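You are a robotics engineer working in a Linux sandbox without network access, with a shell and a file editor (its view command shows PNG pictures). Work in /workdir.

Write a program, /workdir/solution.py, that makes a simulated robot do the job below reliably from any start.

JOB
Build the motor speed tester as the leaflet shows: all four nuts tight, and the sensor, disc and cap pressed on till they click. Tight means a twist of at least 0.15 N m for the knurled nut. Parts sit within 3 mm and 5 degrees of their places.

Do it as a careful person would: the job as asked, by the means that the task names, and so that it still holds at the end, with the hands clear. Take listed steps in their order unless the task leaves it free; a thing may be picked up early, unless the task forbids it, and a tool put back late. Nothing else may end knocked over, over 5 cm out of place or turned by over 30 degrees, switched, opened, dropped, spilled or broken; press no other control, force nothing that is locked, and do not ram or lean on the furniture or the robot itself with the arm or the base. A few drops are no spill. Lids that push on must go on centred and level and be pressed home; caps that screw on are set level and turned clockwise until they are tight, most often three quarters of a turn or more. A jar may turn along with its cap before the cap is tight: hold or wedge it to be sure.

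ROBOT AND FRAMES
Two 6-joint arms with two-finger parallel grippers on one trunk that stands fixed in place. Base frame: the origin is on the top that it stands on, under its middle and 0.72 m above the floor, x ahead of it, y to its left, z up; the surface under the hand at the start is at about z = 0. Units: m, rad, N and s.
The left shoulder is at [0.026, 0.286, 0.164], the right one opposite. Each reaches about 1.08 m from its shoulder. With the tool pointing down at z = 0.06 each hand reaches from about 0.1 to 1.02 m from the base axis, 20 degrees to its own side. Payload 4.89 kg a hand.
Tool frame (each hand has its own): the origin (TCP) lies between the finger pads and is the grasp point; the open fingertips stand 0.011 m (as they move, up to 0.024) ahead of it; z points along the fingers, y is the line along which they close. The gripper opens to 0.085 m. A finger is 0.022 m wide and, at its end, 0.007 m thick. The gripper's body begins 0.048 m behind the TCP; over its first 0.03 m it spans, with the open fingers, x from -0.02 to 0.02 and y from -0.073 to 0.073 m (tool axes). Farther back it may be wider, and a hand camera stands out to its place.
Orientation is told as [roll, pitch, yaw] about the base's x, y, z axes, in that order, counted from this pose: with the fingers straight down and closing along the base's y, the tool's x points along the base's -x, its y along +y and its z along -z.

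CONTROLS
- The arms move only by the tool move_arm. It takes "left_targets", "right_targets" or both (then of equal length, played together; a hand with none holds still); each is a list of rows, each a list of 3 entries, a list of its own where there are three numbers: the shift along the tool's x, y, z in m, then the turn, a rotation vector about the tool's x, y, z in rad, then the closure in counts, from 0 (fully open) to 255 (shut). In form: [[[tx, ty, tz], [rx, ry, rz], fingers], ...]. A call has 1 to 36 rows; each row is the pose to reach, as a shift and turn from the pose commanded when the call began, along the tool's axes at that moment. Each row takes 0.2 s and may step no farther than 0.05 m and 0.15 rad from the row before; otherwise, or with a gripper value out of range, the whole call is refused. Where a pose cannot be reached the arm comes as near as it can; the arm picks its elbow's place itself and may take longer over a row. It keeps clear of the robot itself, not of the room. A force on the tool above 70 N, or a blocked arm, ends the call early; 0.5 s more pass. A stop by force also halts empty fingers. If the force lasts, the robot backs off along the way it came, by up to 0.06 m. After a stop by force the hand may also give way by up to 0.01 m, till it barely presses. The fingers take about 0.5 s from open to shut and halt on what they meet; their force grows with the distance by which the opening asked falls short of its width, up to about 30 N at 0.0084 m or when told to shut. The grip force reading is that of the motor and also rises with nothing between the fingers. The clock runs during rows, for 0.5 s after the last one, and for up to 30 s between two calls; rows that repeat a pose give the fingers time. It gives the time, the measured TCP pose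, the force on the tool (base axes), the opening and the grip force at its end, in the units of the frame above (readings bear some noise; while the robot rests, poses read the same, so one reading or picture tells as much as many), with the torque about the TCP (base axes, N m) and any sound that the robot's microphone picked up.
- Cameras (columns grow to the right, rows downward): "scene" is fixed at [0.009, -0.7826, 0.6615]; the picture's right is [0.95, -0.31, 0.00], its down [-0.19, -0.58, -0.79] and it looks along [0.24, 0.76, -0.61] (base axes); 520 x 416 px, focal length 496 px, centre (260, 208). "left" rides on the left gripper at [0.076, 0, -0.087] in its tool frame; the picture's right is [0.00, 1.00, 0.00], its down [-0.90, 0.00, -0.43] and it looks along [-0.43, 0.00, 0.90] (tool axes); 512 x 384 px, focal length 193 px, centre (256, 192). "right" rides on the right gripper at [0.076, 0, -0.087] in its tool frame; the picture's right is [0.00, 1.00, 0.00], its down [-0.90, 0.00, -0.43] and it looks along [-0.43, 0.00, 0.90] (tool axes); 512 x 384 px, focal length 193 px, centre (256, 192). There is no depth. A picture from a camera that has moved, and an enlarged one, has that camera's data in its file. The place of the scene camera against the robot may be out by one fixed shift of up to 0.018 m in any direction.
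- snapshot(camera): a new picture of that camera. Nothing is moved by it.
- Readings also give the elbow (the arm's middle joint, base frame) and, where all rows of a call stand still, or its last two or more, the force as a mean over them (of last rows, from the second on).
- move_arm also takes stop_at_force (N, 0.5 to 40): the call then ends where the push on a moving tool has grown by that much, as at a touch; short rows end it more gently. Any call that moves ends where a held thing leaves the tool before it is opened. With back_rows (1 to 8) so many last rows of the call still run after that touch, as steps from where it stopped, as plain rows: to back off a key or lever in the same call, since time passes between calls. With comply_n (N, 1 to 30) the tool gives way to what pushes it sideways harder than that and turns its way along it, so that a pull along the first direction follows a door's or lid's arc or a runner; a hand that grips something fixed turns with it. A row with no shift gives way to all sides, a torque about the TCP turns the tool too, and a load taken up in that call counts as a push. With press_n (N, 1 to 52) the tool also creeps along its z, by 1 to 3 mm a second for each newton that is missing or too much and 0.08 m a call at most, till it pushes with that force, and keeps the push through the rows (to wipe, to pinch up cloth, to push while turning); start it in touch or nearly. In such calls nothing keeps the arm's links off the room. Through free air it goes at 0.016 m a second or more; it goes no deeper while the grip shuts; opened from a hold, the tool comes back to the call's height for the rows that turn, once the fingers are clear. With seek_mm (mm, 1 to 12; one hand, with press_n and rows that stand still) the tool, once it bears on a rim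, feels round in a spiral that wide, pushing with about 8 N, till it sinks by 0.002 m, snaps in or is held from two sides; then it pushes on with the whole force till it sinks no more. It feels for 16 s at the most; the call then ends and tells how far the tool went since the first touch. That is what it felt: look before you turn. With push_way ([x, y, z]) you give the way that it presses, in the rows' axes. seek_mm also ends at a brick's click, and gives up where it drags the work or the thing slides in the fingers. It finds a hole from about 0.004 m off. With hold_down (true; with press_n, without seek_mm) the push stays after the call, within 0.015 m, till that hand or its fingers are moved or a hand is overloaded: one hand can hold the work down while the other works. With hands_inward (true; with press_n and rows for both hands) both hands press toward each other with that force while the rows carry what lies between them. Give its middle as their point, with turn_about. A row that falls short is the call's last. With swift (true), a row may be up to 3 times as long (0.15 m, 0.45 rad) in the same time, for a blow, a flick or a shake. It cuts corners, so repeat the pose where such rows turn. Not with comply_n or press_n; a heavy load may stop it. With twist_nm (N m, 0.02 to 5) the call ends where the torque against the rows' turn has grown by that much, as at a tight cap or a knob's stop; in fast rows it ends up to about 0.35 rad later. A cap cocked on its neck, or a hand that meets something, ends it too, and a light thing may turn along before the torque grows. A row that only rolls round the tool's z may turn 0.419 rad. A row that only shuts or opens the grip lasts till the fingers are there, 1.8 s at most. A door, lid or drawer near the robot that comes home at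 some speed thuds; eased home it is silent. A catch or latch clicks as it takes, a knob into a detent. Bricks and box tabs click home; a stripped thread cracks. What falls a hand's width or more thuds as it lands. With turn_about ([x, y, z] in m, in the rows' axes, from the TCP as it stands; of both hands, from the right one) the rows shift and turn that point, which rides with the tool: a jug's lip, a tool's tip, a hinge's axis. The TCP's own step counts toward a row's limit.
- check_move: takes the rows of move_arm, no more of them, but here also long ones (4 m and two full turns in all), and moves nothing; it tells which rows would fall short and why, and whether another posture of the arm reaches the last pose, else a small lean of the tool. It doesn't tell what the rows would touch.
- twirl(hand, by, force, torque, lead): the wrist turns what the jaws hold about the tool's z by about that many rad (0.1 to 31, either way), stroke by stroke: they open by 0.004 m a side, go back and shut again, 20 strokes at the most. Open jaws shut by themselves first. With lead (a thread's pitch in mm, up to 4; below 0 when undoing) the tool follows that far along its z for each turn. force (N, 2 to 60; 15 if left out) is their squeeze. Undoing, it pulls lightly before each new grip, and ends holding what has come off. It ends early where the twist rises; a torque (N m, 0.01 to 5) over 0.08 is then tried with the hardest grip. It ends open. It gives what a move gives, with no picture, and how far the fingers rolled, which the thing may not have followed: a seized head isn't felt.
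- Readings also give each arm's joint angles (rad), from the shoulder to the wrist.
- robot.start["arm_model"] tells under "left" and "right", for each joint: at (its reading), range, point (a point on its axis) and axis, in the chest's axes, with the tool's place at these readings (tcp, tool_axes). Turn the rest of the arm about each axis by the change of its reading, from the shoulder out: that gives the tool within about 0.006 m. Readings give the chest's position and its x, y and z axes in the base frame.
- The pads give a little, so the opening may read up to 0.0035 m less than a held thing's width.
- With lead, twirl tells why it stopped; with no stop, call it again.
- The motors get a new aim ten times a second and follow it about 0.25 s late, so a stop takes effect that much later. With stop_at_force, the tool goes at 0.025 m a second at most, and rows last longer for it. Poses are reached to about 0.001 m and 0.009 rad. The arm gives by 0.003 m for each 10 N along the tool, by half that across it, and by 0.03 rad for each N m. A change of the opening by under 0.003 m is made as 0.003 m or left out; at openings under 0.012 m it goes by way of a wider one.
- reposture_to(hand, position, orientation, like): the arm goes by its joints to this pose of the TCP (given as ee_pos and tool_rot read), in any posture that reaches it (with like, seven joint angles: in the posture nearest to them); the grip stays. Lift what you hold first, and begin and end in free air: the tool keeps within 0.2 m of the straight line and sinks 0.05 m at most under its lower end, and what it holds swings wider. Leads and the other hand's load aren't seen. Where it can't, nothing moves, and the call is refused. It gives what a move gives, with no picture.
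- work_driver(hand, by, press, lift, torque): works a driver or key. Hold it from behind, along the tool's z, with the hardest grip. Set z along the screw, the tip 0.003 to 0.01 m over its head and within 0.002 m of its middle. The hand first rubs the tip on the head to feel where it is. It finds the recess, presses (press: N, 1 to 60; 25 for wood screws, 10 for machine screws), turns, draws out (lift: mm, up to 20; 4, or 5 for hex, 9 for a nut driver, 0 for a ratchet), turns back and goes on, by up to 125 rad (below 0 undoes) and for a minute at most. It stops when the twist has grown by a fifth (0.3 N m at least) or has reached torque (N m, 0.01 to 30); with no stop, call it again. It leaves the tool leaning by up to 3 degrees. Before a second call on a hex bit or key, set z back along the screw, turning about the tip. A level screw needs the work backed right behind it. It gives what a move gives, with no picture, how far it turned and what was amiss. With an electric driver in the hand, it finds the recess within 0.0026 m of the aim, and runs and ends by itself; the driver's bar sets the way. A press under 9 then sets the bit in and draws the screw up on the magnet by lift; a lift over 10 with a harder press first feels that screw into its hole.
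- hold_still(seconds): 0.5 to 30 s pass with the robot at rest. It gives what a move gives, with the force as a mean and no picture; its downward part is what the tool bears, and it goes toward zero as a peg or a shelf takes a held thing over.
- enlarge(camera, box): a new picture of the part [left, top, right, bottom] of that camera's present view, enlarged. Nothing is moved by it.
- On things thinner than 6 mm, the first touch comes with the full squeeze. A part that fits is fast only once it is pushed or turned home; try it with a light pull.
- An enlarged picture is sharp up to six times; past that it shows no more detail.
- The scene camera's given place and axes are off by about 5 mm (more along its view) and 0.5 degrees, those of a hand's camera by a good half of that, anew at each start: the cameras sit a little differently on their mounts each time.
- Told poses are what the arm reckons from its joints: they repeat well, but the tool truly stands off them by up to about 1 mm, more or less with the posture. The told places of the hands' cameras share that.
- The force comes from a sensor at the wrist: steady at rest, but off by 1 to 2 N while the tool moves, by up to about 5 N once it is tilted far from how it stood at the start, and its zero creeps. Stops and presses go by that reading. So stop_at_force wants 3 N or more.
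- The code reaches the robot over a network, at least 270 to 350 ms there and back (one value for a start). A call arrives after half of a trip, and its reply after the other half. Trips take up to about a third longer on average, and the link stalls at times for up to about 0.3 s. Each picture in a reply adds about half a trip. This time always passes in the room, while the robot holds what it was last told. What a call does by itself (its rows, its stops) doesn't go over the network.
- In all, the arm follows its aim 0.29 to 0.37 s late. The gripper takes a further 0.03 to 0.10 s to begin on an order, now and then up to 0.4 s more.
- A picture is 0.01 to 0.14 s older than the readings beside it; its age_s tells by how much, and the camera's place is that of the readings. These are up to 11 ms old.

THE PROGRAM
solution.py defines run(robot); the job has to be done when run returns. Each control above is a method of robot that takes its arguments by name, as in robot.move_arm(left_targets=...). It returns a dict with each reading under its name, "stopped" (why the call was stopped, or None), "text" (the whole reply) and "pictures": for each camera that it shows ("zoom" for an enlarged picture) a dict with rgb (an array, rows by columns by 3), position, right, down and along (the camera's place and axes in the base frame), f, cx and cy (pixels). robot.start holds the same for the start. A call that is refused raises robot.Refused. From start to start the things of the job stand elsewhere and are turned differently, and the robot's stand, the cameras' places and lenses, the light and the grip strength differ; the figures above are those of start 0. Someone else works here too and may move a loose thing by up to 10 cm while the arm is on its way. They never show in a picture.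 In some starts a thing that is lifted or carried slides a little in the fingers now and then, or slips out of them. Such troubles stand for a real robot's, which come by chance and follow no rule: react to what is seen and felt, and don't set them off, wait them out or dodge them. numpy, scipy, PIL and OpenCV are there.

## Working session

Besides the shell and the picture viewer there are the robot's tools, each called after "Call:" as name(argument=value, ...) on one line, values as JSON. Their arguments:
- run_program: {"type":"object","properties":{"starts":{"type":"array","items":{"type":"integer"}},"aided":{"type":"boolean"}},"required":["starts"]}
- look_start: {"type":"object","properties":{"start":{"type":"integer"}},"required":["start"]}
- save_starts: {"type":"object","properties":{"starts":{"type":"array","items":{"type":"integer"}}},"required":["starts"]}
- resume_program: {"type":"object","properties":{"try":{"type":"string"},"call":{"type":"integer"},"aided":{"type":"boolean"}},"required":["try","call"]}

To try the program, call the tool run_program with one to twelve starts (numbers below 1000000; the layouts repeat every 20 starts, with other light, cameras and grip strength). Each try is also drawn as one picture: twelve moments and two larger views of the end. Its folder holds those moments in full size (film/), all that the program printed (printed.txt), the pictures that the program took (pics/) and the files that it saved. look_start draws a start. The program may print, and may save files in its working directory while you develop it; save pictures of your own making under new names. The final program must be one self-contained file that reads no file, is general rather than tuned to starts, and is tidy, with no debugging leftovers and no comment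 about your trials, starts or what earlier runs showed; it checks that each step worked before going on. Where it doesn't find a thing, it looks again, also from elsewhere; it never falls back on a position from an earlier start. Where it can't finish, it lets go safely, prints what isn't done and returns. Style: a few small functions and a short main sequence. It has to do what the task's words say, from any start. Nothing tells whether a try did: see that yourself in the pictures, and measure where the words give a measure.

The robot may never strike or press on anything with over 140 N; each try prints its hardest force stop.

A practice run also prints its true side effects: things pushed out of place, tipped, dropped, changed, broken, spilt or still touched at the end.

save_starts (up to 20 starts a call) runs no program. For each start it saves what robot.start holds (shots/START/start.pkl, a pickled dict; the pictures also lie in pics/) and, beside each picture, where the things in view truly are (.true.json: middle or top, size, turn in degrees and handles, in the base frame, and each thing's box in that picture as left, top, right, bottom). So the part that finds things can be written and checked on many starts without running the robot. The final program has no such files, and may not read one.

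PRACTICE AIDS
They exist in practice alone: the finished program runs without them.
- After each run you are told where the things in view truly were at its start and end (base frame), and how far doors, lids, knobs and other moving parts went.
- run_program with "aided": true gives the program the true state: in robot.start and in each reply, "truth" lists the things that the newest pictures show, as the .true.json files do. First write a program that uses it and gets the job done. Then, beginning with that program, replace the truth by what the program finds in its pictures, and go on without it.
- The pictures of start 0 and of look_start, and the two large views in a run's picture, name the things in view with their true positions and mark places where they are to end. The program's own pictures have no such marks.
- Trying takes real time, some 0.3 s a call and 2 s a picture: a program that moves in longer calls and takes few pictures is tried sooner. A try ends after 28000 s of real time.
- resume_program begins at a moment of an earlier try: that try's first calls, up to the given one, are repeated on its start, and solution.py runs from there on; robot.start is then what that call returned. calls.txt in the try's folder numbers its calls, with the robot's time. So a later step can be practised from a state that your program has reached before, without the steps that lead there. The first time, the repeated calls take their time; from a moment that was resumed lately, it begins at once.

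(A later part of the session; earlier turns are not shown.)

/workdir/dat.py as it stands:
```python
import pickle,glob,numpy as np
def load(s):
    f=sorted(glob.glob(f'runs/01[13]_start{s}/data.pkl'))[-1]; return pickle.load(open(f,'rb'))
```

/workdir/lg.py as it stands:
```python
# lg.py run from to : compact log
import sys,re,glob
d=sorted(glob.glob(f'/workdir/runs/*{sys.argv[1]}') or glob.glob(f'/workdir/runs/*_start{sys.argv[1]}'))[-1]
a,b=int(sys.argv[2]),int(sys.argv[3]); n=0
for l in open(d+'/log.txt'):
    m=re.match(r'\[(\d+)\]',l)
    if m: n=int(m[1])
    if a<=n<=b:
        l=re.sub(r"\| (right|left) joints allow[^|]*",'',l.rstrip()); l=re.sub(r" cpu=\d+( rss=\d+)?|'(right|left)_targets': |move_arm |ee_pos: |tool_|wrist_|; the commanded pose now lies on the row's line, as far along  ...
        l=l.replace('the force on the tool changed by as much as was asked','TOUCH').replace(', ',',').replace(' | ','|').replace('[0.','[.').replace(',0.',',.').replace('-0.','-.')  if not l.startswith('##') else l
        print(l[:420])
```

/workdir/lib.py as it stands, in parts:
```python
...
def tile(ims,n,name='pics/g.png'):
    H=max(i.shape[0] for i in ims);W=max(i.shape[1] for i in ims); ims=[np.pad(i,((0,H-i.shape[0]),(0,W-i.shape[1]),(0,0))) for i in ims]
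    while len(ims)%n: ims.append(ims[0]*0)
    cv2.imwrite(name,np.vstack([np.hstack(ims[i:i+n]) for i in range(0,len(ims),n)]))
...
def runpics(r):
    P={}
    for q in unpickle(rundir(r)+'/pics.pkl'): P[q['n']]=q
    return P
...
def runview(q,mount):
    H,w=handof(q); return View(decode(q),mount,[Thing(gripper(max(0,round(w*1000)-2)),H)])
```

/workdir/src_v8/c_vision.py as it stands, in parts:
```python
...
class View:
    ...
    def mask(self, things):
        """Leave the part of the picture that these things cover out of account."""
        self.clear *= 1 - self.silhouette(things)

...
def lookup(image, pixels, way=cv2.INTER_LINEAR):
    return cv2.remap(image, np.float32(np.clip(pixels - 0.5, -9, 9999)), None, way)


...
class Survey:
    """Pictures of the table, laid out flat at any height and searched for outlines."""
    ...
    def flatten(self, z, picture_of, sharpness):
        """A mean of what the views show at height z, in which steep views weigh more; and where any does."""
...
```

Call:
run_program(starts=[221,222,225,226,230,232,234,235,236,239])

```text
start 221: the program ran to its end; ended at 1519 s after 424 calls; force stops 0; side effects: none; picture: runs/032_start221/film.png
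truly, at the start (base frame, m): steel base middle [0.265, 0.457, 0.06], turned -16.0 degrees; square post middle [0.383, 0.703, 0.053], turned -121.0 degrees; square post middle [0.42, 0.68, 0.053], turned -121.0 degrees; square post middle [0.36, 0.665, 0.053], turned -121.0 degrees; square post middle [0.397, 0.642, 0.053], turned -121.0 degrees; top plate middle [0.474, 0.412, 0.019], turned 87.0 degrees; test motor middle [0.315, 0.205, 0.059], turned -12.0 degrees; speed sensor middle [0.261, 0.275, 0.01], turned 178.0 degrees; striped disc middle [0.349, 0.309, 0.009], turned -91.0 degrees; shaft cap middle [0.387, 0.209, 0.01], turned -166.0 degrees; knurled nut middle [0.19, 0.669, 0.007], turned -8.0 degrees; knurled nut middle [0.215, 0.766, 0.007], turned 110.0 degrees; knurled nut middle [0.218, 0.602, 0.007], turned 34.0 degrees; knurled nut middle [0.309, 0.564, 0.007], turned -15.0 degrees; speed tester leaflet middle [0.639, 0.564, 0.133], turned -90.0 degrees; relay middle [0.367, 0.084, 0.013], turned -90.0 degrees
truly, at the end (base frame, m): steel base middle [0.313, 0.511, 0.06], turned -72.0 degrees; square post middle [0.362, 0.443, 0.059], turned -163.0 degrees; square post middle [0.313, 0.427, 0.059], turned -72.0 degrees; square post middle [0.312, 0.595, 0.059], turned -162.0 degrees; square post middle [0.265, 0.579, 0.059], turned -72.0 degrees; top plate middle [0.313, 0.511, 0.111], turned 107.0 degrees; speed sensor middle [0.325, 0.473, 0.115], turned -72.0 degrees; striped disc middle [0.313, 0.511, 0.138], turned 107.0 degrees; shaft cap middle [0.313, 0.511, 0.157], turned -43.0 degrees; knurled nut middle [0.314, 0.427, 0.119], turned -77.0 degrees; knurled nut middle [0.361, 0.442, 0.119], turned 86.0 degrees; knurled nut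 middle [0.313, 0.595, 0.119], turned 137.0 degrees; knurled nut middle [0.265, 0.58, 0.119], turned -96.0 degrees; peg board middle [0.39, 0.673, 0.013], turned -121.0 degrees; plate rest middle [0.486, 0.442, 0.006], turned -82.0 degrees; speed tester leaflet middle [0.639, 0.564, 0.133], turned -90.0 degrees
While at the nut: something is in the fingers' way.
The tester is built.

start 222: the program ran to its end; ended at 1256 s after 339 calls; force stops 0; side effects: none; picture: runs/032_start222/film.png
truly, at the start (base frame, m): steel base middle [0.252, -0.086, 0.06], turned 129.0 degrees; square post middle [0.358, 0.12, 0.053], turned -53.0 degrees; square post middle [0.393, 0.146, 0.053], turned -53.0 degrees; square post middle [0.384, 0.085, 0.053], turned -53.0 degrees; square post middle [0.42, 0.111, 0.053], turned -53.0 degrees; top plate middle [0.47, -0.1, 0.02], turned -90.0 degrees; test motor middle [0.438, -0.333, 0.059], turned 170.0 degrees; speed sensor middle [0.31, -0.23, 0.01], turned -101.0 degrees; striped disc middle [0.288, -0.357, 0.009], turned 4.0 degrees; shaft cap middle [0.439, -0.402, 0.01], turned -180.0 degrees; knurled nut middle [0.403, -0.064, 0.007], turned -166.0 degrees; knurled nut middle [0.498, 0.055, 0.007], turned -26.0 degrees; speed tester leaflet middle [0.632, -0.086, 0.133], turned -92.0 degrees; fuse middle [0.491, -0.508, 0.016], turned -90.0 degrees; fuse middle [0.455, -0.508, 0.016], turned -90.0 degrees; fuse block middle [0.473, -0.508, 0.005], turned -90.0 degrees
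truly, at the end (base frame, m): steel base middle [0.251, -0.087, 0.06], turned 129.0 degrees; square post middle [0.281, -0.165, 0.059], turned -51.0 degrees; square post middle [0.182, -0.04, 0.059], turned -51.0 degrees; square post middle [0.32, -0.133, 0.059], turned -141.0 degrees; square post middle [0.221, -0.008, 0.059], turned -141.0 degrees; top plate middle [0.251, -0.087, 0.111], turned -52.0 degrees; test motor middle [0.252, -0.087, 0.102], turned -51.0 degrees; speed sensor middle [0.227, -0.057, 0.115], turned -50.0 degrees; striped disc middle [0.252, -0.087, 0.138], turned -51.0 degrees; shaft cap middle [0.252, -0.087, 0.157], turned -51.0 degrees; knurled nut middle [0.32, -0.134, 0.119], turned 17.0 degrees; knurled nut middle [0.221, -0.009, 0.119], turned 133.0 degrees; knurled nut middle [0.281, -0.165, 0.119], turned -27.0 degrees; knurled nut middle [0.181, -0.04, 0.119], turned -81.0 degrees; plate rest middle [0.47, -0.1, 0.006], turned -90.0 degrees; peg board middle [0.389, 0.115, 0.013], turned -53.0 degrees
The tester is built.

start 225: the program ran to its end; ended at 1482 s after 420 calls; force stops 0; side effects: none; picture: runs/032_start225/film.png
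truly, at the start (base frame, m): steel base middle [0.331, 0.467, 0.06], turned -96.0 degrees; square post middle [0.373, 0.762, 0.053], turned -108.0 degrees; square post middle [0.415, 0.748, 0.053], turned -108.0 degrees; square post middle [0.359, 0.72, 0.053], turned -108.0 degrees; square post middle [0.401, 0.707, 0.053], turned -108.0 degrees; top plate middle [0.461, 0.528, 0.019], turned 90.0 degrees; test motor middle [0.477, 0.275, 0.059], turned -148.0 degrees; speed sensor middle [0.172, 0.385, 0.01], turned 153.0 degrees; striped disc middle [0.367, 0.253, 0.009], turned 84.0 degrees; shaft cap middle [0.189, 0.316, 0.01], turned -67.0 degrees; knurled nut middle [0.172, 0.584, 0.007], turned -107.0 degrees; knurled nut middle [0.451, 0.649, 0.007], turned -157.0 degrees; knurled nut middle [0.296, 0.632, 0.007], turned 56.0 degrees; knurled nut middle [0.244, 0.602, 0.007], turned 38.0 degrees; relay middle [0.367, 0.084, 0.013], turned -90.0 degrees; fuse middle [0.455, 0.092, 0.016], turned -90.0 degrees
truly, at the end (base frame, m): steel base middle [0.342, 0.464, 0.06], turned -88.0 degrees; square post middle [0.313, 0.543, 0.059], turned -87.0 degrees; square post middle [0.364, 0.546, 0.059], turned -87.0 degrees; square post middle [0.321, 0.383, 0.059], turned -177.0 degrees; top plate middle [0.342, 0.465, 0.111], turned 93.0 degrees; test motor middle [0.342, 0.464, 0.102], turned 93.0 degrees; speed sensor middle [0.344, 0.426, 0.115], turned 93.0 degrees; striped disc middle [0.342, 0.464, 0.138], turned 89.0 degrees; shaft cap middle [0.342, 0.464, 0.157], turned 113.0 degrees; knurled nut middle [0.314, 0.543, 0.119], turned -145.0 degrees; knurled nut middle [0.321, 0.383, 0.119], turned 69.0 degrees; knurled nut middle [0.364, 0.545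, 0.119], turned 27.0 degrees; knurled nut middle [0.37, 0.385, 0.119], turned 14.0 degrees; plate rest middle [0.48, 0.502, 0.006], turned -84.0 degrees; speed tester leaflet middle [0.626, 0.5, 0.133], turned -90.0 degrees; peg board middle [0.387, 0.734, 0.013], turned -108.0 degrees
While at the disc: the disc does not sit true.
The tester is built.

start 226: the program ran to its end; ended at 1397 s after 401 calls; force stops 0; side effects: none; picture: runs/032_start226/film.png
truly, at the start (base frame, m): steel base middle [0.295, 0.517, 0.06], turned -84.0 degrees; square post middle [0.379, 0.755, 0.053], turned -97.0 degrees; square post middle [0.423, 0.75, 0.053], turned -97.0 degrees; square post middle [0.374, 0.712, 0.053], turned -97.0 degrees; square post middle [0.417, 0.706, 0.053], turned -97.0 degrees; top plate middle [0.142, 0.728, 0.008], turned 102.0 degrees; test motor middle [0.379, 0.325, 0.059], turned 82.0 degrees; striped disc middle [0.27, 0.312, 0.009], turned -89.0 degrees; shaft cap middle [0.199, 0.415, 0.01], turned 96.0 degrees; knurled nut middle [0.311, 0.847, 0.007], turned -35.0 degrees; knurled nut middle [0.369, 0.838, 0.007], turned -90.0 degrees; knurled nut middle [0.42, 0.643, 0.007], turned -138.0 degrees; knurled nut middle [0.321, 0.708, 0.007], turned 135.0 degrees; control board leaflet middle [0.576, -0.04, 0.133], turned -90.0 degrees; orange banana plug middle [0.229, 0.955, 0.006], turned -90.0 degrees; orange banana plug middle [0.229, 0.985, 0.006], turned -90.0 degrees
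truly, at the end (base frame, m): steel base middle [0.315, 0.52, 0.06], turned -69.0 degrees; square post middle [0.262, 0.585, 0.059], turned -69.0 degrees; square post middle [0.309, 0.603, 0.059], turned -69.0 degrees; square post middle [0.32, 0.435, 0.059], turned -159.0 degrees; square post middle [0.367, 0.453, 0.059], turned -159.0 degrees; top plate middle [0.315, 0.519, 0.111], turned 111.0 degrees; test motor middle [0.315, 0.519, 0.102], turned 111.0 degrees; speed sensor middle [0.329, 0.483, 0.115], turned -69.0 degrees; striped disc middle [0.315, 0.519, 0.138], turned 111.0 degrees; shaft cap middle [0.315, 0.519, 0.157], turned 72.0 degrees; knurled nut middle [0.309, 0.603, 0.119], turned -64.0 degrees; knurled nut middle [0.262, 0.585, 0.119], turned -143.0 degrees; knurled nut middle [0.367, 0.454, 0.119], turned 149.0 degrees; knurled nut middle [0.32, 0.436, 0.119], turned 147.0 degrees; plate rest middle [0.42, 0.55, 0.006], turned -90.0 degrees; speed tester leaflet middle [0.569, 0.582, 0.133], turned -90.0 degrees
The tester is built.

start 230: the program ran to its end; ended at 1410 s after 408 calls; force stops 0; side effects: none; picture: runs/032_start230/film.png
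truly, at the start (base frame, m): steel base middle [0.316, 0.502, 0.06], turned 51.0 degrees; square post middle [0.352, 0.698, 0.053], turned -100.0 degrees; square post middle [0.395, 0.69, 0.053], turned -100.0 degrees; square post middle [0.344, 0.655, 0.053], turned -100.0 degrees; square post middle [0.387, 0.647, 0.053], turned -100.0 degrees; top plate middle [0.471, 0.444, 0.02], turned -91.0 degrees; test motor middle [0.234, 0.337, 0.059], turned 102.0 degrees; speed sensor middle [0.33, 0.205, 0.01], turned 88.0 degrees; striped disc middle [0.436, 0.257, 0.009], turned -15.0 degrees; knurled nut middle [0.22, 0.709, 0.007], turned -135.0 degrees; knurled nut middle [0.493, 0.673, 0.007], turned -6.0 degrees; knurled nut middle [0.227, 0.817, 0.007], turned 132.0 degrees; knurled nut middle [0.17, 0.515, 0.007], turned 180.0 degrees; speed tester leaflet middle [0.63, 0.537, 0.133], turned -93.0 degrees; relay middle [0.367, 0.084, 0.013], turned -90.0 degrees; fuse middle [0.455, 0.092, 0.016], turned -90.0 degrees
truly, at the end (base frame, m): steel base middle [0.358, 0.481, 0.06], turned 83.0 degrees; square post middle [0.343, 0.563, 0.059], turned -97.0 degrees; square post middle [0.393, 0.557, 0.059], turned -97.0 degrees; square post middle [0.324, 0.405, 0.059], turned 173.0 degrees; square post middle [0.373, 0.399, 0.059], turned -97.0 degrees; top plate middle [0.358, 0.481, 0.111], turned -97.0 degrees; test motor middle [0.358, 0.48, 0.102], turned -97.0 degrees; speed sensor middle [0.363, 0.519, 0.115], turned -97.0 degrees; striped disc middle [0.358, 0.48, 0.138], turned -97.0 degrees; shaft cap middle [0.358, 0.48, 0.157], turned -18.0 degrees; knurled nut middle [0.323, 0.405, 0.119], turned 136.0 degrees; knurled nut middle [0.392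, 0.557, 0.119], turned 9.0 degrees; knurled nut middle [0.343, 0.563, 0.119], turned 73.0 degrees; knurled nut middle [0.373, 0.398, 0.119], turned -147.0 degrees; plate rest middle [0.471, 0.444, 0.006], turned -91.0 degrees; speed tester leaflet middle [0.63, 0.537, 0.133], turned -93.0 degrees
The tester is built.

start 232: the program ran to its end; ended at 1538 s after 448 calls; force stops 0; side effects: none; picture: runs/032_start232/film.png
truly, at the start (base frame, m): steel base middle [0.365, 0.519, 0.06], turned -85.0 degrees; square post middle [0.398, 0.733, 0.053], turned -64.0 degrees; square post middle [0.438, 0.753, 0.053], turned -64.0 degrees; square post middle [0.418, 0.694, 0.053], turned -64.0 degrees; square post middle [0.457, 0.713, 0.053], turned -64.0 degrees; top plate middle [0.468, 0.485, 0.02], turned -90.0 degrees; test motor middle [0.236, 0.357, 0.059], turned 161.0 degrees; speed sensor middle [0.326, 0.333, 0.01], turned 128.0 degrees; striped disc middle [0.075, 0.293, 0.009], turned 87.0 degrees; shaft cap middle [0.389, 0.297, 0.01], turned 149.0 degrees; knurled nut middle [0.25, 0.56, 0.007], turned -100.0 degrees; knurled nut middle [0.226, 0.459, 0.007], turned 27.0 degrees; knurled nut middle [0.312, 0.688, 0.007], turned 119.0 degrees; knurled nut middle [0.197, 0.592, 0.007], turned -129.0 degrees; relay middle [0.367, 0.084, 0.013], turned -90.0 degrees; fuse middle [0.455, 0.092, 0.016], turned -90.0 degrees
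truly, at the end (base frame, m): steel base middle [0.364, 0.518, 0.06], turned -84.0 degrees; square post middle [0.348, 0.436, 0.059], turned -85.0 degrees; square post middle [0.331, 0.595, 0.059], turned -85.0 degrees; square post middle [0.397, 0.441, 0.059], turned -86.0 degrees; square post middle [0.381, 0.6, 0.059], turned -175.0 degrees; top plate middle [0.364, 0.518, 0.111], turned -84.0 degrees; test motor middle [0.364, 0.518, 0.102], turned -84.0 degrees; speed sensor middle [0.36, 0.557, 0.115], turned -84.0 degrees; striped disc middle [0.364, 0.518, 0.138], turned -84.0 degrees; shaft cap middle [0.364, 0.518, 0.157], turned -159.0 degrees; knurled nut middle [0.332, 0.595, 0.119], turned 179.0 degrees; knurled nut middle [0.397, 0.441, 0.119], turned 70.0 degrees; knurled nut middle [0.381, 0.6, 0.119], turned 85.0 degrees; knurled nut middle [0.347, 0.436, 0.119], turned 115.0 degrees; plate rest middle [0.468, 0.485, 0.006], turned -90.0 degrees; speed tester leaflet middle [0.633, 0.493, 0.133], turned -92.0 degrees
While at the nut: the fingers did not close on the nut.
The tester is built.

start 234: the program ran to its end; ended at 1495 s after 409 calls; force stops 0; side effects: none; picture: runs/032_start234/film.png
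truly, at the start (base frame, m): steel base middle [0.353, 0.487, 0.06], turned 87.0 degrees; square post middle [0.394, 0.741, 0.053], turned -109.0 degrees; square post middle [0.435, 0.727, 0.053], turned -109.0 degrees; square post middle [0.379, 0.7, 0.053], turned -109.0 degrees; square post middle [0.421, 0.685, 0.053], turned -109.0 degrees; top plate middle [0.465, 0.516, 0.02], turned -87.0 degrees; test motor middle [0.31, 0.202, 0.059], turned 175.0 degrees; striped disc middle [0.284, 0.302, 0.009], turned -98.0 degrees; shaft cap middle [0.377, 0.237, 0.01], turned -87.0 degrees; knurled nut middle [0.243, 0.487, 0.007], turned 48.0 degrees; knurled nut middle [0.327, 0.732, 0.007], turned 62.0 degrees; knurled nut middle [0.568, 0.807, 0.007], turned 62.0 degrees; knurled nut middle [0.211, 0.555, 0.007], turned 33.0 degrees; orange banana plug middle [0.279, 0.905, 0.006], turned -90.0 degrees; orange banana plug middle [0.279, 0.935, 0.006], turned -90.0 degrees; green banana plug middle [0.279, 0.969, 0.006], turned -90.0 degrees
truly, at the end (base frame, m): steel base middle [0.351, 0.486, 0.06], turned 87.0 degrees; square post middle [0.33, 0.567, 0.059], turned -93.0 degrees; square post middle [0.38, 0.565, 0.059], turned -93.0 degrees; square post middle [0.322, 0.407, 0.059], turned 177.0 degrees; square post middle [0.371, 0.405, 0.059], turned 178.0 degrees; top plate middle [0.351, 0.487, 0.111], turned -93.0 degrees; test motor middle [0.351, 0.487, 0.102], turned -93.0 degrees; speed sensor middle [0.353, 0.525, 0.115], turned 87.0 degrees; striped disc middle [0.351, 0.487, 0.138], turned -93.0 degrees; shaft cap middle [0.351, 0.487, 0.157], turned -45.0 degrees; knurled nut middle [0.322, 0.407, 0.119], turned 48.0 degrees; knurled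 nut middle [0.329, 0.567, 0.119], turned 104.0 degrees; knurled nut middle [0.379, 0.565, 0.119], turned 21.0 degrees; knurled nut middle [0.372, 0.405, 0.119], turned 70.0 degrees; plate rest middle [0.465, 0.516, 0.006], turned -87.0 degrees; speed tester leaflet middle [0.622, 0.488, 0.133], turned -91.0 degrees
While at the nut: the fingers did not close on the nut.
The tester is built.

start 235: the program ran to its end; ended at 1339 s after 363 calls; force stops 0; side effects: none; picture: runs/032_start235/film.png
truly, at the start (base frame, m): steel base middle [0.338, -0.129, 0.06], turned -67.0 degrees; square post middle [0.363, 0.068, 0.053], turned -95.0 degrees; square post middle [0.406, 0.064, 0.053], turned -95.0 degrees; square post middle [0.359, 0.024, 0.053], turned -95.0 degrees; square post middle [0.403, 0.02, 0.053], turned -95.0 degrees; top plate middle [0.475, -0.114, 0.02], turned -91.0 degrees; test motor middle [0.136, -0.203, 0.059], turned 158.0 degrees; speed sensor middle [0.439, -0.368, 0.01], turned -64.0 degrees; striped disc middle [0.3, -0.313, 0.009], turned -105.0 degrees; shaft cap middle [0.198, -0.435, 0.01], turned -68.0 degrees; knurled nut middle [0.357, 0.187, 0.007], turned 177.0 degrees; knurled nut middle [0.177, -0.086, 0.007], turned 92.0 degrees; knurled nut middle [0.206, 0.101, 0.007], turned 120.0 degrees; knurled nut middle [0.229, -0.086, 0.007], turned 101.0 degrees; fuse middle [0.455, -0.508, 0.016], turned -90.0 degrees; fuse middle [0.491, -0.508, 0.016], turned -90.0 degrees
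truly, at the end (base frame, m): steel base middle [0.337, -0.13, 0.06], turned -67.0 degrees; square post middle [0.283, -0.066, 0.059], turned -67.0 degrees; square post middle [0.329, -0.047, 0.059], turned -67.0 degrees; square post middle [0.345, -0.214, 0.059], turned -157.0 degrees; square post middle [0.391, -0.194, 0.059], turned -157.0 degrees; top plate middle [0.337, -0.13, 0.111], turned -67.0 degrees; speed sensor middle [0.321, -0.094, 0.115], turned 113.0 degrees; striped disc middle [0.337, -0.13, 0.138], turned -67.0 degrees; shaft cap middle [0.337, -0.13, 0.157], turned -164.0 degrees; knurled nut middle [0.283, -0.066, 0.119], turned 174.0 degrees; knurled nut middle [0.329, -0.047, 0.119], turned 60.0 degrees; knurled nut middle [0.345, -0.214, 0.119], turned 62.0 degrees; knurled nut middle [0.391, -0.194, 0.119], turned 102.0 degrees; plate rest middle [0.475, -0.114, 0.006], turned -91.0 degrees; speed tester leaflet middle [0.634, -0.072, 0.133], turned -91.0 degrees; peg board middle [0.383, 0.044, 0.013], turned -95.0 degrees
The tester is built.

start 236: the program ran to its end; ended at 1359 s after 372 calls; force stops 0; side effects: none; picture: runs/032_start236/film.png
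truly, at the start (base frame, m): steel base middle [0.228, -0.086, 0.06], turned 72.0 degrees; square post middle [0.303, 0.116, 0.053], turned -102.0 degrees; square post middle [0.346, 0.107, 0.053], turned -102.0 degrees; square post middle [0.294, 0.073, 0.053], turned -102.0 degrees; square post middle [0.337, 0.064, 0.053], turned -102.0 degrees; top plate middle [0.365, -0.1, 0.02], turned -86.0 degrees; test motor middle [0.374, -0.403, 0.059], turned 120.0 degrees; speed sensor middle [0.529, -0.33, 0.01], turned -68.0 degrees; striped disc middle [0.274, -0.286, 0.009], turned -167.0 degrees; knurled nut middle [0.104, -0.022, 0.007], turned -65.0 degrees; knurled nut middle [0.334, 0.196, 0.007], turned 72.0 degrees; knurled nut middle [0.085, -0.103, 0.007], turned 72.0 degrees; knurled nut middle [0.144, 0.076, 0.007], turned -140.0 degrees; speed tester leaflet middle [0.534, -0.068, 0.133], turned -90.0 degrees; fuse middle [0.355, -0.508, 0.016], turned -90.0 degrees; fuse middle [0.391, -0.508, 0.016], turned -90.0 degrees
truly, at the end (base frame, m): steel base middle [0.226, -0.087, 0.06], turned 73.0 degrees; square post middle [0.227, -0.003, 0.059], turned -108.0 degrees; square post middle [0.274, -0.018, 0.059], turned -108.0 degrees; square post middle [0.179, -0.156, 0.059], turned 162.0 degrees; square post middle [0.226, -0.17, 0.059], turned 162.0 degrees; top plate middle [0.226, -0.087, 0.111], turned -107.0 degrees; test motor middle [0.226, -0.087, 0.102], turned -107.0 degrees; speed sensor middle [0.238, -0.05, 0.115], turned 73.0 degrees; striped disc middle [0.226, -0.087, 0.138], turned -107.0 degrees; shaft cap middle [0.226, -0.087, 0.157], turned -109.0 degrees; knurled nut middle [0.178, -0.156, 0.119], turned 134.0 degrees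; knurled nut middle [0.226, -0.171, 0.119], turned 5.0 degrees; knurled nut middle [0.274, -0.018, 0.119], turned 15.0 degrees; knurled nut middle [0.226, -0.003, 0.119], turned -165.0 degrees; plate rest middle [0.365, -0.1, 0.006], turned -86.0 degrees; peg board middle [0.32, 0.091, 0.013], turned -102.0 degrees
The tester is built.

start 239: the program ran to its end; ended at 1726 s after 497 calls; force stops 0; side effects: cb driver0 was pushed out of place; picture: runs/032_start239/film.png
truly, at the start (base frame, m): steel base middle [0.341, 0.613, 0.06], turned -100.0 degrees; square post middle [0.367, 0.86, 0.053], turned -120.0 degrees; square post middle [0.406, 0.838, 0.053], turned -120.0 degrees; square post middle [0.346, 0.822, 0.053], turned -120.0 degrees; square post middle [0.384, 0.8, 0.053], turned -120.0 degrees; top plate middle [0.469, 0.609, 0.02], turned -90.0 degrees; test motor middle [0.23, 0.389, 0.059], turned -152.0 degrees; speed sensor middle [0.321, 0.424, 0.01], turned -177.0 degrees; striped disc middle [0.406, 0.411, 0.009], turned 166.0 degrees; shaft cap middle [0.365, 0.313, 0.01], turned -84.0 degrees; knurled nut middle [0.275, 0.749, 0.007], turned 166.0 degrees; knurled nut middle [0.232, 0.803, 0.007], turned -16.0 degrees; knurled nut middle [0.235, 0.652, 0.007], turned -18.0 degrees; knurled nut middle [0.191, 0.507, 0.007], turned 109.0 degrees; control board leaflet middle [0.626, 0.01, 0.133], turned -90.0 degrees; speed tester leaflet middle [0.636, 0.624, 0.133], turned -91.0 degrees
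truly, at the end (base frame, m): steel base middle [0.34, 0.611, 0.06], turned -100.0 degrees; square post middle [0.329, 0.694, 0.059], turned 79.0 degrees; square post middle [0.378, 0.685, 0.059], turned 79.0 degrees; square post middle [0.3, 0.537, 0.059], turned 170.0 degrees; square post middle [0.349, 0.528, 0.059], turned 170.0 degrees; top plate middle [0.34, 0.612, 0.111], turned -100.0 degrees; test motor middle [0.341, 0.612, 0.102], turned -100.0 degrees; speed sensor middle [0.347, 0.65, 0.115], turned -100.0 degrees; striped disc middle [0.341, 0.612, 0.138], turned -100.0 degrees; shaft cap middle [0.341, 0.612, 0.157], turned -94.0 degrees; knurled nut middle [0.378, 0.686, 0.119], turned 116.0 degrees; knurled nut middle [0.301, 0.537, 0.119], turned -113.0 degrees; knurled nut middle [0.329, 0.695, 0.119], turned 127.0 degrees; knurled nut middle [0.35, 0.528, 0.119], turned 167.0 degrees; plate rest middle [0.469, 0.609, 0.006], turned -90.0 degrees; peg board middle [0.375, 0.83, 0.013], turned -120.0 degrees
While at the post: the part slipped out of the fingers.
While at the nut: the part slipped out of the fingers.
The tester is built.
```

```bash
cd /workdir; grep -E "STEP|FAILED|RECOG|PUT|STOCK|left the tool|heard" runs/032_start239/log.txt | cut -c1-230
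```

```text
## STOCK peg b(378,827)0.59 top p(468,609)0.86 nut(190,507)0.92 nut(234,651)0.92 nut(276,749)0.91 nut(230,405)0.69 motor(230,389)0.77 senso(320,425)0.69 disc(406,413)0.61 cap(366,313)0.88
    time: 68.5 | ee_pos: [0.3334, 0.3529, 0.2574] | tool_rot: [0.003, 0.396, -0.681] | force: [0.5, 0.0, -0.7] | wrist_torque: [0.0, 0.06, -0.01] | opening: 0.0 | grip_force: 26.4 | left joints allow a turn about the tool's z of: 
## FAILED the part slipped out of the fingers
## STOCK peg b(376,831)0.59 top p(470,611)0.85 nut(232,805)0.92 nut(276,749)0.92 nut(236,653)0.91 nut(192,507)0.90 motor(470,223)0.29 senso(320,425)0.67 disc(406,413)0.62 cap(366,313)0.87
## PUT <nut [180.0, 680.1, 0.0] yaw149.7 tilt0.0 s0.00>
## STEP 1 post after call 62 t 151.2
## STEP 2 post after call 84 t 199.4
## STEP 3 post after call 104 t 240.0
## STEP 4 post after call 126 t 292.6
## STEP 5 top plate after call 152 t 340.0
## STEP 6 nut after call 174 t 393.7
## STEP 7 nut after call 199 t 584.9
## STEP 8 nut after call 226 t 835.4
## STEP 9 nut after call 251 t 1023.9
    time: 1043.8 | ee_pos: [0.2346, 0.6525, 0.0529] | tool_rot: [-0.003, -0.002, 0.262] | force: [-0.4, -0.1, -0.2] | wrist_torque: [0.0, -0.04, -0.01] | opening: 0.0 | grip_force: 27.6 | left joints allow a turn about the tool's 
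## FAILED the part slipped out of the fingers
## STOCK peg b(376,831)0.83 nut(222,663)0.61 motor(466,223)0.29 senso(320,425)0.68 disc(406,413)0.61 cap(366,313)0.90
## STEP 9 nut after call 277 t 1083.4
## RECOG 283 nut [480.0, 669.0] None []
## RECOG 285 nut [466.0, 551.0] None []
## RECOG 287 nut [314.0, 307.0] None [('NUT_LEANING', 0.69), ('NUT_OVER', 0.68), ('NUT_LEANING', 0.67)]
## RECOG 293 nut [266.0, 251.0] None [('NUT_LEANING', 0.67), ('NUT_DOWN', 0.61), ('NUT_DOWN', 0.59)]
## RECOG 303 nut [344.0, 255.0] None [('NUT_DOWN', 0.6), ('NUT_DOWN', 0.6), ('UP', 0.58)]
## RECOG 305 nut [598.0, 395.0] None [('NUT_OVER', 0.48), ('NUT_DOWN', 0.46), ('NUT_OVER', 0.44)]
## RECOG 307 nut [578.0, 971.0] None []
## RECOG 309 nut [574.0, 319.0] None []
## RECOG 311 nut [351.0, 662.0] None [('UP', 0.9), ('NUT_LEANING', 0.76), ('NUT_OVER', 0.25)]
## RECOG 321 nut [332.0, 564.0] None [('UP', 0.96), ('NUT_OVER', 0.92), ('UP', 0.9)]
## RECOG 323 nut [330.0, 615.0] None []
## RECOG 325 nut [353.0, 610.0] None []
## RECOG 333 nut [222.0, 663.0] <NUT_DOWN [219.7, 664.0, 0.0] yaw145.8 tilt0.0 s0.84> [('NUT_DOWN', 0.84), ('NUT_DOWN', 0.84), ('NUT_DOWN', 0.83)]
## PUT <nut [165.1, 695.0, 0.0] yaw0.2 tilt0.0 s0.00>
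## STEP 10 motor after call 370 t 1451.8
## RECOG 376 motor [466.0, 223.0] None [('UP', 0.51), ('UP', 0.33), ('UP', 0.33)]
## RECOG 378 motor [480.0, 669.0] None []
## RECOG 380 motor [466.0, 551.0] None []
## RECOG 382 motor [314.0, 307.0] None [('UP', 0.39), ('UP', 0.32)]
## RECOG 388 motor [266.0, 251.0] <MOTOR_DOWN [323.6, 233.9, 0.0] yaw-69.5 tilt0.0 s0.67> [('MOTOR_DOWN', 0.71), ('MOTOR_DOWN', 0.7), ('MOTOR_DOWN', 0.67)]
## PUT <motor [480.4, 320.2, 0.0] yaw29.9 tilt0.0 s0.00>
## RECOG 410 motor [480.0, 320.0] <motor [480.8, 321.5, 0.0] yaw55.9 tilt0.0 s0.97> [('UP', 0.97), ('UP', 0.97), ('UP', 0.96)]
## STEP 11 sensor after call 428 t 1587.1
    time: 1625.7 | ee_pos: [0.3476, 0.6501, 0.1374] | tool_rot: [0.007, -0.017, 1.39] | force: [-5.9, -7.2, 33.6] | mean force: [-4.91, -4.99, 24.54] | wrist_torque: [-0.31, 0.06, 0.02] | opening: 0.0279 | grip_force: 33.6 | left 
## STEP 12 disc after call 451 t 1633.7
    time: 1668.0 | ee_pos: [0.3406, 0.6121, 0.1562] | tool_rot: [0.0, -0.004, 1.395] | force: [-5.1, -5.4, 29.5] | mean force: [-3.73, -3.66, 21.66] | wrist_torque: [-0.21, 0.03, 0.01] | opening: 0.026 | grip_force: 33.8 | left jo
## STEP 13 cap after call 473 t 1675.9
    time: 1708.5 | ee_pos: [0.3407, 0.6118, 0.1743] | tool_rot: [0.0, -0.003, 1.131] | force: [-0.8, 2.0, -0.8] | wrist_torque: [-0.15, -0.05, 0.01] | opening: 0.026 | grip_force: 33.9 | left joints allow a turn about the tool's z
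```

View /workdir/runs/032_start239/film.png

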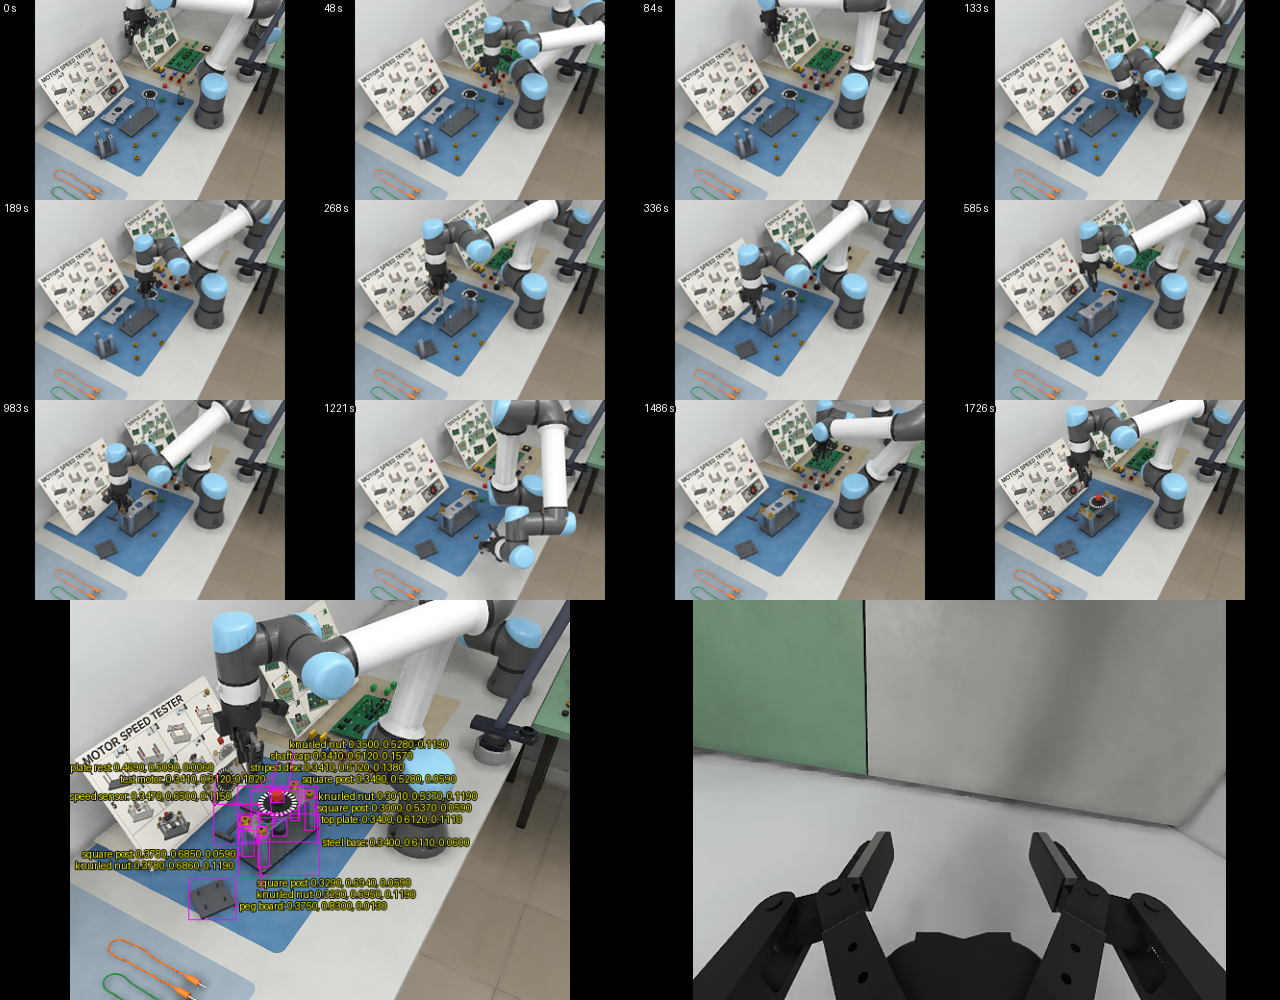

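```bash
cd /workdir && grep -E "^\[.*snapshot" runs/032_start239/log.txt | cut -c1-12 | tr '\n' ' '; python3 lg.py 032_start239 24 32 | cut -c1-220; cat > t82.py <<'EOF'
from lib import *
import re
r=sys.argv[1]; x,y=float(sys.argv[2]),float(sys.argv[3]); P=runpics(r); ims=[]
for grp in sys.argv[4:]:
    vs=[runview(P[int(n)],np.zeros(6)) for n in grp.split(',')]
    for v in vs: v.mask(v.cover)
    CELL=.0007; S=Survey(vs,y,x,(.18,.18))
    im=S.flatten(.005,lambda v,at:lookup(v.colour,at),8)[0]
    im=np.uint8(im[...,::-1]).transpose(1,0,2)[::-1,::-1].copy(); cv2.putText(im,grp,(3,14),0,.5,(0,255,255)); ims.append(im)
tile(ims,len(ims))
EOF
```

```text
[4] snapshot [6] snapshot [8] snapshot [36] snapsho [38] snapsho [40] snapsho [42] snapsho [44] snapsho [46] snapsho [265] snapsh [267] snapsh [269] snapsh [271] snapsh [273] snapsh [275] snapsh [24] {3 rows last [.0001,.0,.075] [.0,-.0,.0] 183} <pick/grasp/straight>
    time: 55.9|[.2408,.3699,.155]|rot: [.002,.45,-1.075]|force: [.4,.7,-.7]|torque: [-.08,.06,.03]|opening: 0.0239|grip_force: 0.1 
[25] enlarge {camera: left,box: [211,160,297,244]} <grasp/spot/look>
## M grasp [25] <motor [230.4, 390.1, 0.0] yaw-151.7 tilt0.0 s1.00> d [-0.4, 0.3, 0.0] [0.0, 0.0, 0.0]
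[26] {2 rows last [-.0002,.0004,.0098] [.0,.0,-.0] 183} <pick/grasp/straight>
    time: 58.0|[.2386,.3738,.1464]|rot: [.004,.45,-1.075]|force: [.6,1.1,-1.0]|torque: [-.09,.09,.05]|opening: 0.0239|grip_force: 0.1 
[27] {2 rows last [-.0001,.0001,.035] [.0,-.0,-.0] 183,stop_at_force: 6} <pick/grasp/straight>
    time: 60.6|[.2317,.3868,.1149]|rot: [.004,.45,-1.075]|force: [1.1,.9,-1.1]|torque: [-.08,.17,.06]|opening: 0.0239|grip_force: 0.0 
[28] {2 rows last [-.0,.0,.0] [-.0,.0,-.0] 255} <pick/grasp/set_fingers>
    time: 62.2|[.2318,.3867,.115]|rot: [.002,.45,-1.075]|force: [.5,.6,-.9]|mean force: [.8,.62,-.95]|torque: [-.1,.11,.04]|opening: 0.0097|grip_force: 33.5 
[29] {2 rows last [.0109,-.0,-.0225] [.0,.0,.0] 255,stop_at_force: 15} <move_aside/pick/straight>
    time: 64.4|[.2315,.3874,.1403]|rot: [.004,.45,-1.075]|force: [.8,.8,-3.1]|torque: [-.08,.11,.03]|opening: 0.0097|grip_force: 33.8 
[30] {3 rows last [-.0001,.0,-.06] [.0,-.0,.0] 255} <move_aside/pick/straight>
    time: 66.0|[.2441,.3646,.1942]|rot: [-.003,.448,-1.078]|force: [.9,1.3,-3.2]|torque: [-.13,.14,.04]|opening: 0.0097|grip_force: 33.8 
[31] {16 rows last [-.14,.197,-.03] [.468,.0,-.97] 255} <put_down/go/travel>
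    time: 68.5|[.3334,.3529,.2574]|rot: [.003,.396,-.681]|force: [.5,.0,-.7]|torque: [.0,.06,-.01]|opening: 0.0|grip_force: 26.4|heard: thud|stopped in row 6: the held thing left the tool; the commanded pose is now the m
## FAILED the part slipped out of the fingers
[32] {3 rows last [.0154,.0001,-.0369] [-.0,-.0,-.0] 255,stop_at_force: 12} <get_ready/back_off/straight>
    time: 71.4|[.333,.3525,.2974]|rot: [.003,.394,-.681]|force: [.4,.4,-.7]|torque: [-.03,.07,.0]|opening: 0.0|grip_force: 27.0 
```

```bash
cd /workdir && python3 t82.py 032_start239 .33 .27 4,6,8 36,38,40,42 265,267,269,271
```

```text
(no output)
```

View /workdir/pics/g.png

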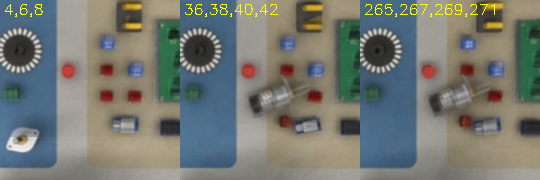

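```bash
cd /workdir && grep -nE "STEP 1[23]" runs/032_start225/log.txt; n=$(grep -E "STEP 12" runs/032_start225/log.txt | head -1 | awk '{print $7}'); python3 lg.py 032_start225 $((n+3)) $((n+58)) | grep -v "look_round" | grep -v "^    time.*force: \[.*grip_force: 0\.[0-9] $" | cut -c1-300
```

```text
727:## STEP 12 disc after call 341 t 1322.0
804:## STEP 12 disc after call 379 t 1402.3
842:## STEP 13 cap after call 396 t 1432.6
[344] {5 rows last [.0527,.0002,.0237] [.001,.0,.363] 156} <grasp/go/travel>
[345] {3 rows last [.0002,-.0,.0751] [-.001,-.0,.0] 156} <pick/grasp/straight>
[346] enlarge {camera: left,box: [194,132,316,244]} <grasp/spot/look>
## M grasp [346] <disc [366.7, 254.5, 0.0] yaw84.1 tilt0.0 s0.94> d [0.1, 0.2, 0.0] [0.0, 0.0, 0.0]
[347] {2 rows last [.0001,-.0001,.01] [.001,-.0,-.001] 156} <pick/grasp/straight>
[348] {2 rows last [.0,-.0002,.035] [.001,.0,-.0] 156,stop_at_force: 6} <pick/grasp/straight>
[349] {2 rows last [-.0,.0,-.0] [-.0,-.0,.0] 255} <pick/grasp/set_fingers>
    time: 1338.6|[.3667,.2549,.0298]|rot: [.003,.0,-.367]|force: [-1.2,1.0,.8]|mean force: [-1.15,1.04,.63]|torque: [-.15,-.22,.0]|opening: 0.026|grip_force: 37.9 
[350] {2 rows last [-.0,.0,-.025] [.0,-.0,-.0] 255,stop_at_force: 15} <fetch/pick/straight>
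    time: 1340.9|[.3665,.2547,.0544]|rot: [.003,.0,-.367]|force: [-1.1,.8,.1]|torque: [-.12,-.21,-.02]|opening: 0.026|grip_force: 37.7 
[351] {3 rows last [-.0,.0,-.06] [.0,-.0,-.0] 255} <fetch/pick/straight>
    time: 1342.5|[.3666,.2548,.1147]|rot: [.003,.002,-.367]|force: [-.7,.8,.7]|torque: [-.12,-.16,-.02]|opening: 0.026|grip_force: 38.4 
[352] {11 rows last [.1123,.2719,-.1062] [.001,-.0,-.153] 255} <line_up/go/travel>
    time: 1346.0|[.358,.5488,.22]|rot: [-.002,-.004,-.209]|force: [-.4,.8,.2]|torque: [-.14,-.12,-.01]|opening: 0.026|grip_force: 38.4 
[353] enlarge {camera: left,box: [75,110,280,232]} <follow_tester/spot/look>
## M follow_tester [353] <top plate [341.3, 465.9, 104.0] yaw92.7 tilt0.0 s0.90> d [0.4, -0.0, 0.0] [0.0, 0.0, -0.0]
[354] enlarge {camera: left,box: [171,137,340,287]} <line_up/measure_held/look>
## M measure_held [354] <disc [358.9, 549.4, 188.9] yaw93.0 tilt0.1 s1.00> d [0.7, 0.8, -1.3] [0.0, 0.2, -0.1]
[355] {4 rows last [.0004,-.0854,-.0016] [-.001,-.002,.001] 255} <fit/line_up/straight>
    time: 1349.2|[.3402,.4647,.2217]|rot: [-.002,-.004,-.209]|force: [-.3,.9,.7]|torque: [-.13,-.1,.0]|opening: 0.026|grip_force: 38.3 
[356] {2 rows last [.0001,.0001,.0249] [-.0,-.0,.0] 255} <fit/line_up/straight>
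    time: 1350.6|[.3406,.4653,.1969]|rot: [-.002,-.004,-.209]|force: [-.7,.6,.8]|torque: [-.11,-.16,.0]|opening: 0.026|grip_force: 37.7 
[357] {3 rows last [.0001,.0,.0408] [.0,.0,.0] 255,stop_at_force: 8} <fit/lower/straight>
    time: 1353.4|[.3407,.4652,.1612]|rot: [.0,-.004,-.209]|force: [-.8,.4,2.1]|torque: [-.01,-.21,.0]|opening: 0.0256|grip_force: 37.9|stopped in row 3: TOUCH
## LEFT disc [-0.2, -0.6, 1.1, -0.6, 0.1, 2.2]
[358] {4 rows last [-.0,-.0,.0] [.0,.0,.0] 255,press_n: 35,push_way: [np.float64(0.003999989333341866),np.float64(-.0),np.float64(0.9999920000106665)]} <fit/click_home/press>
    time: 1355.2|[.341,.4652,.1584]|rot: [.0,-.005,-.209]|force: [-6.9,-4.1,28.5]|mean force: [-5.51,-3.13,22.82]|torque: [-.21,.0,.02]|opening: 0.0256|grip_force: 38.0|heard: snap
## PRESSED disc -1.7318363778558166 [snap]
[359] {2 rows last [-.0,.0,-.0] [-.0,-.0,-.0] 154} <fit/let_go/set_fingers>
[360] {3 rows last [-.0,-.0,-.0603] [-.0,-.0,-.0] 154,stop_at_force: 20} <fit/let_go/straight>
[361] {7 rows last [-.0463,.0427,.0086] [-.002,.005,-.733] 154} <inspect/go/travel>
[362] enlarge {camera: left,box: [184,37,330,192]} <inspect/spot/look>
## M inspect [362] <disc [341.1, 465.7, 128.2] yaw89.5 tilt0.0 s1.00> d [-0.3, -0.1, -0.8] [0.0, 0.0, -3.3]
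[363] enlarge {camera: left,box: [125,0,382,219]} <follow_tester/spot/look>
## M follow_tester [363] <top plate [341.3, 465.7, 104.0] yaw92.7 tilt0.0 s0.87> d [-0.2, 0.0, 0.0] [0.0, 0.0, 0.0]
## CONFIRM disc [-0.1, -0.1, -0.8] -3.3
## FAILED the disc does not sit true
[364] {2 rows last [-.0,-.0,-.0] [-.0,-.0,.0] 130} <back_off/let_go/set_fingers>
[365] {3 rows last [-.0,-.0,-.0603] [-.0,.0,-.0] 130,stop_at_force: 20} <back_off/let_go/straight>
[378] {9 rows last [-.1196,-.3237,.0258] [.047,-.176,-.522] 130} <inspect/go/travel>
[379] enlarge {camera: left,box: [147,20,362,201]} <inspect/spot/look>
## M inspect [379] <top plate [341.3, 466.0, 104.0] yaw92.7 tilt0.0 s0.57> d [0.3, -0.0, 0.0] [0.0, 0.0, 0.0]
## STOCK peg b(386,736)0.83 disc(454,118)0.12 cap(210,176)0.94
## STEP 12 disc after call 379 t 1402.3
[380] {2 rows last [-.0063,.0004,.0339] [.0,-.0,-.0] 130} <inspect/go/travel>
[381] enlarge {camera: left,box: [184,37,330,191]} <inspect/spot/look>
## M inspect [381] <disc [341.0, 465.9, 128.3] yaw89.5 tilt0.0 s1.00> d [-0.1, 0.0, -0.7] [0.0, 0.0, -3.3]
[382] enlarge {camera: left,box: [125,0,382,219]} <follow_tester/spot/look>
## M follow_tester [382] <top plate [341.3, 465.9, 104.0] yaw92.7 tilt0.0 s0.84> d [-0.1, 0.1, 0.0] [0.0, 0.0, 0.0]
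[383] {5 rows last [.0621,-.0001,-.0775] [-.0,-.0,-.254] 138} <grasp/go/travel>
[384] {3 rows last [-.0,-.0001,.075] [.0,-.0,-.0] 138} <take_at_seat/grasp/straight>
[385] enlarge {camera: left,box: [195,132,317,244]} <grasp/spot/look>
## M grasp [385] <disc [341.0, 465.7, 128.3] yaw89.6 tilt0.0 s1.00> d [-0.2, 0.0, 0.0] [0.0, 0.0, 0.0]
[386] {2 rows last [.0001,-.0002,.01] [.0,-.0,-.0] 138} <take_at_seat/grasp/straight>
[387] {2 rows last [-.0,.0,.035] [-.0,-.0,.0] 138,stop_at_force: 6} <take_at_seat/grasp/straight>
[388] {2 rows last [-.0,.0,-.0] [.0,.0,-.0] 255} <take_at_seat/grasp/set_fingers>
    time: 1419.8|[.3413,.4654,.1583]|rot: [-.002,.0,.78]|force: [1.8,-1.6,1.7]|mean force: [1.06,-1.45,1.8]|torque: [-.1,-.07,-.01]|opening: 0.026|grip_force: 37.8 
[389] {2 rows last [-.0002,.0003,-.0006] [-.0,-.0,-.058] 255} <take_at_seat/square_up/straight>
    time: 1421.3|[.3416,.4653,.1584]|rot: [-.005,.002,.822]|force: [1.0,-3.0,1.1]|torque: [-.23,-.21,-.37]|opening: 0.026|grip_force: 37.9 
[390] {2 rows last [-.0,.0,.0034] [-.0,-.0,-.0] 255,stop_at_force: 8} <fit/lower/straight>
    time: 1422.7|[.3416,.4652,.1583]|rot: [-.005,.0,.82]|force: [-.4,.0,1.0]|torque: [-.08,-.17,-.06]|opening: 0.026|grip_force: 37.7|stopped in row 2: TOUCH
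## LEFT disc [-0.9, -0.7, -0.7, -3.5, 3.6, -15.5]
[391] {4 rows last [-.0,.0,.0] [.0,-.0,-.0] 255,press_n: 35,push_way: [np.float64(0.0),np.float64(0.004999979166692708),np.float64(0.9999875000260416)]} <fit/click_home/press>
    time: 1424.5|[.3422,.4653,.1557]|rot: [-.004,-.002,.822]|force: [-5.6,-3.3,29.3]|mean force: [-4.61,-2.57,22.67]|torque: [-.13,.12,.0]|opening: 0.026|grip_force: 37.4 
## PRESSED disc -3.288100828929358 [snap]
[392] {2 rows last [-.0,.0,-.0] [.0,-.0,.0] 153} <fit/let_go/set_fingers>
[393] {3 rows last [-.0,-.0,-.0602] [-.0,.0,-.0] 153,stop_at_force: 20} <fit/let_go/straight>
[394] {4 rows last [-.0598,-.0174,.0054] [-.004,.001,.298] 153} <inspect/go/travel>
[395] enlarge {camera: left,box: [184,36,331,191]} <inspect/spot/look>
## M inspect [395] <disc [341.2, 465.6, 128.1] yaw90.4 tilt0.0 s1.00> d [-0.3, -0.2, -0.9] [0.0, 0.0, -2.4]
[396] enlarge {camera: left,box: [125,0,383,221]} <follow_tester/spot/look>
## M follow_tester [396] <top plate [341.3, 466.0, 104.0] yaw92.7 tilt0.0 s0.78> d [0.1, -0.1, 0.0] [0.0, 0.0, 0.0]
## CONFIRM disc [-0.4, -0.2, -0.9] -2.4
## STEP 13 cap after call 396 t 1432.6
[397] {10 rows last [.2945,-.2307,.0281] [-.003,-.003,1.046] 153} <inspect/go/travel>
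[398] enlarge {camera: left,box: [213,86,299,158]} <inspect/spot/look>
## M inspect [398] <cap [210.3, 176.3, 0.0] yaw0.0 tilt0.0 s0.94> d [0.3, 0.3, 0.0] [0.0, 0.0, 0.0]
[399] {4 rows last [.0519,.0001,.0259] [.001,.0,.001] 135} <grasp/go/travel>
```

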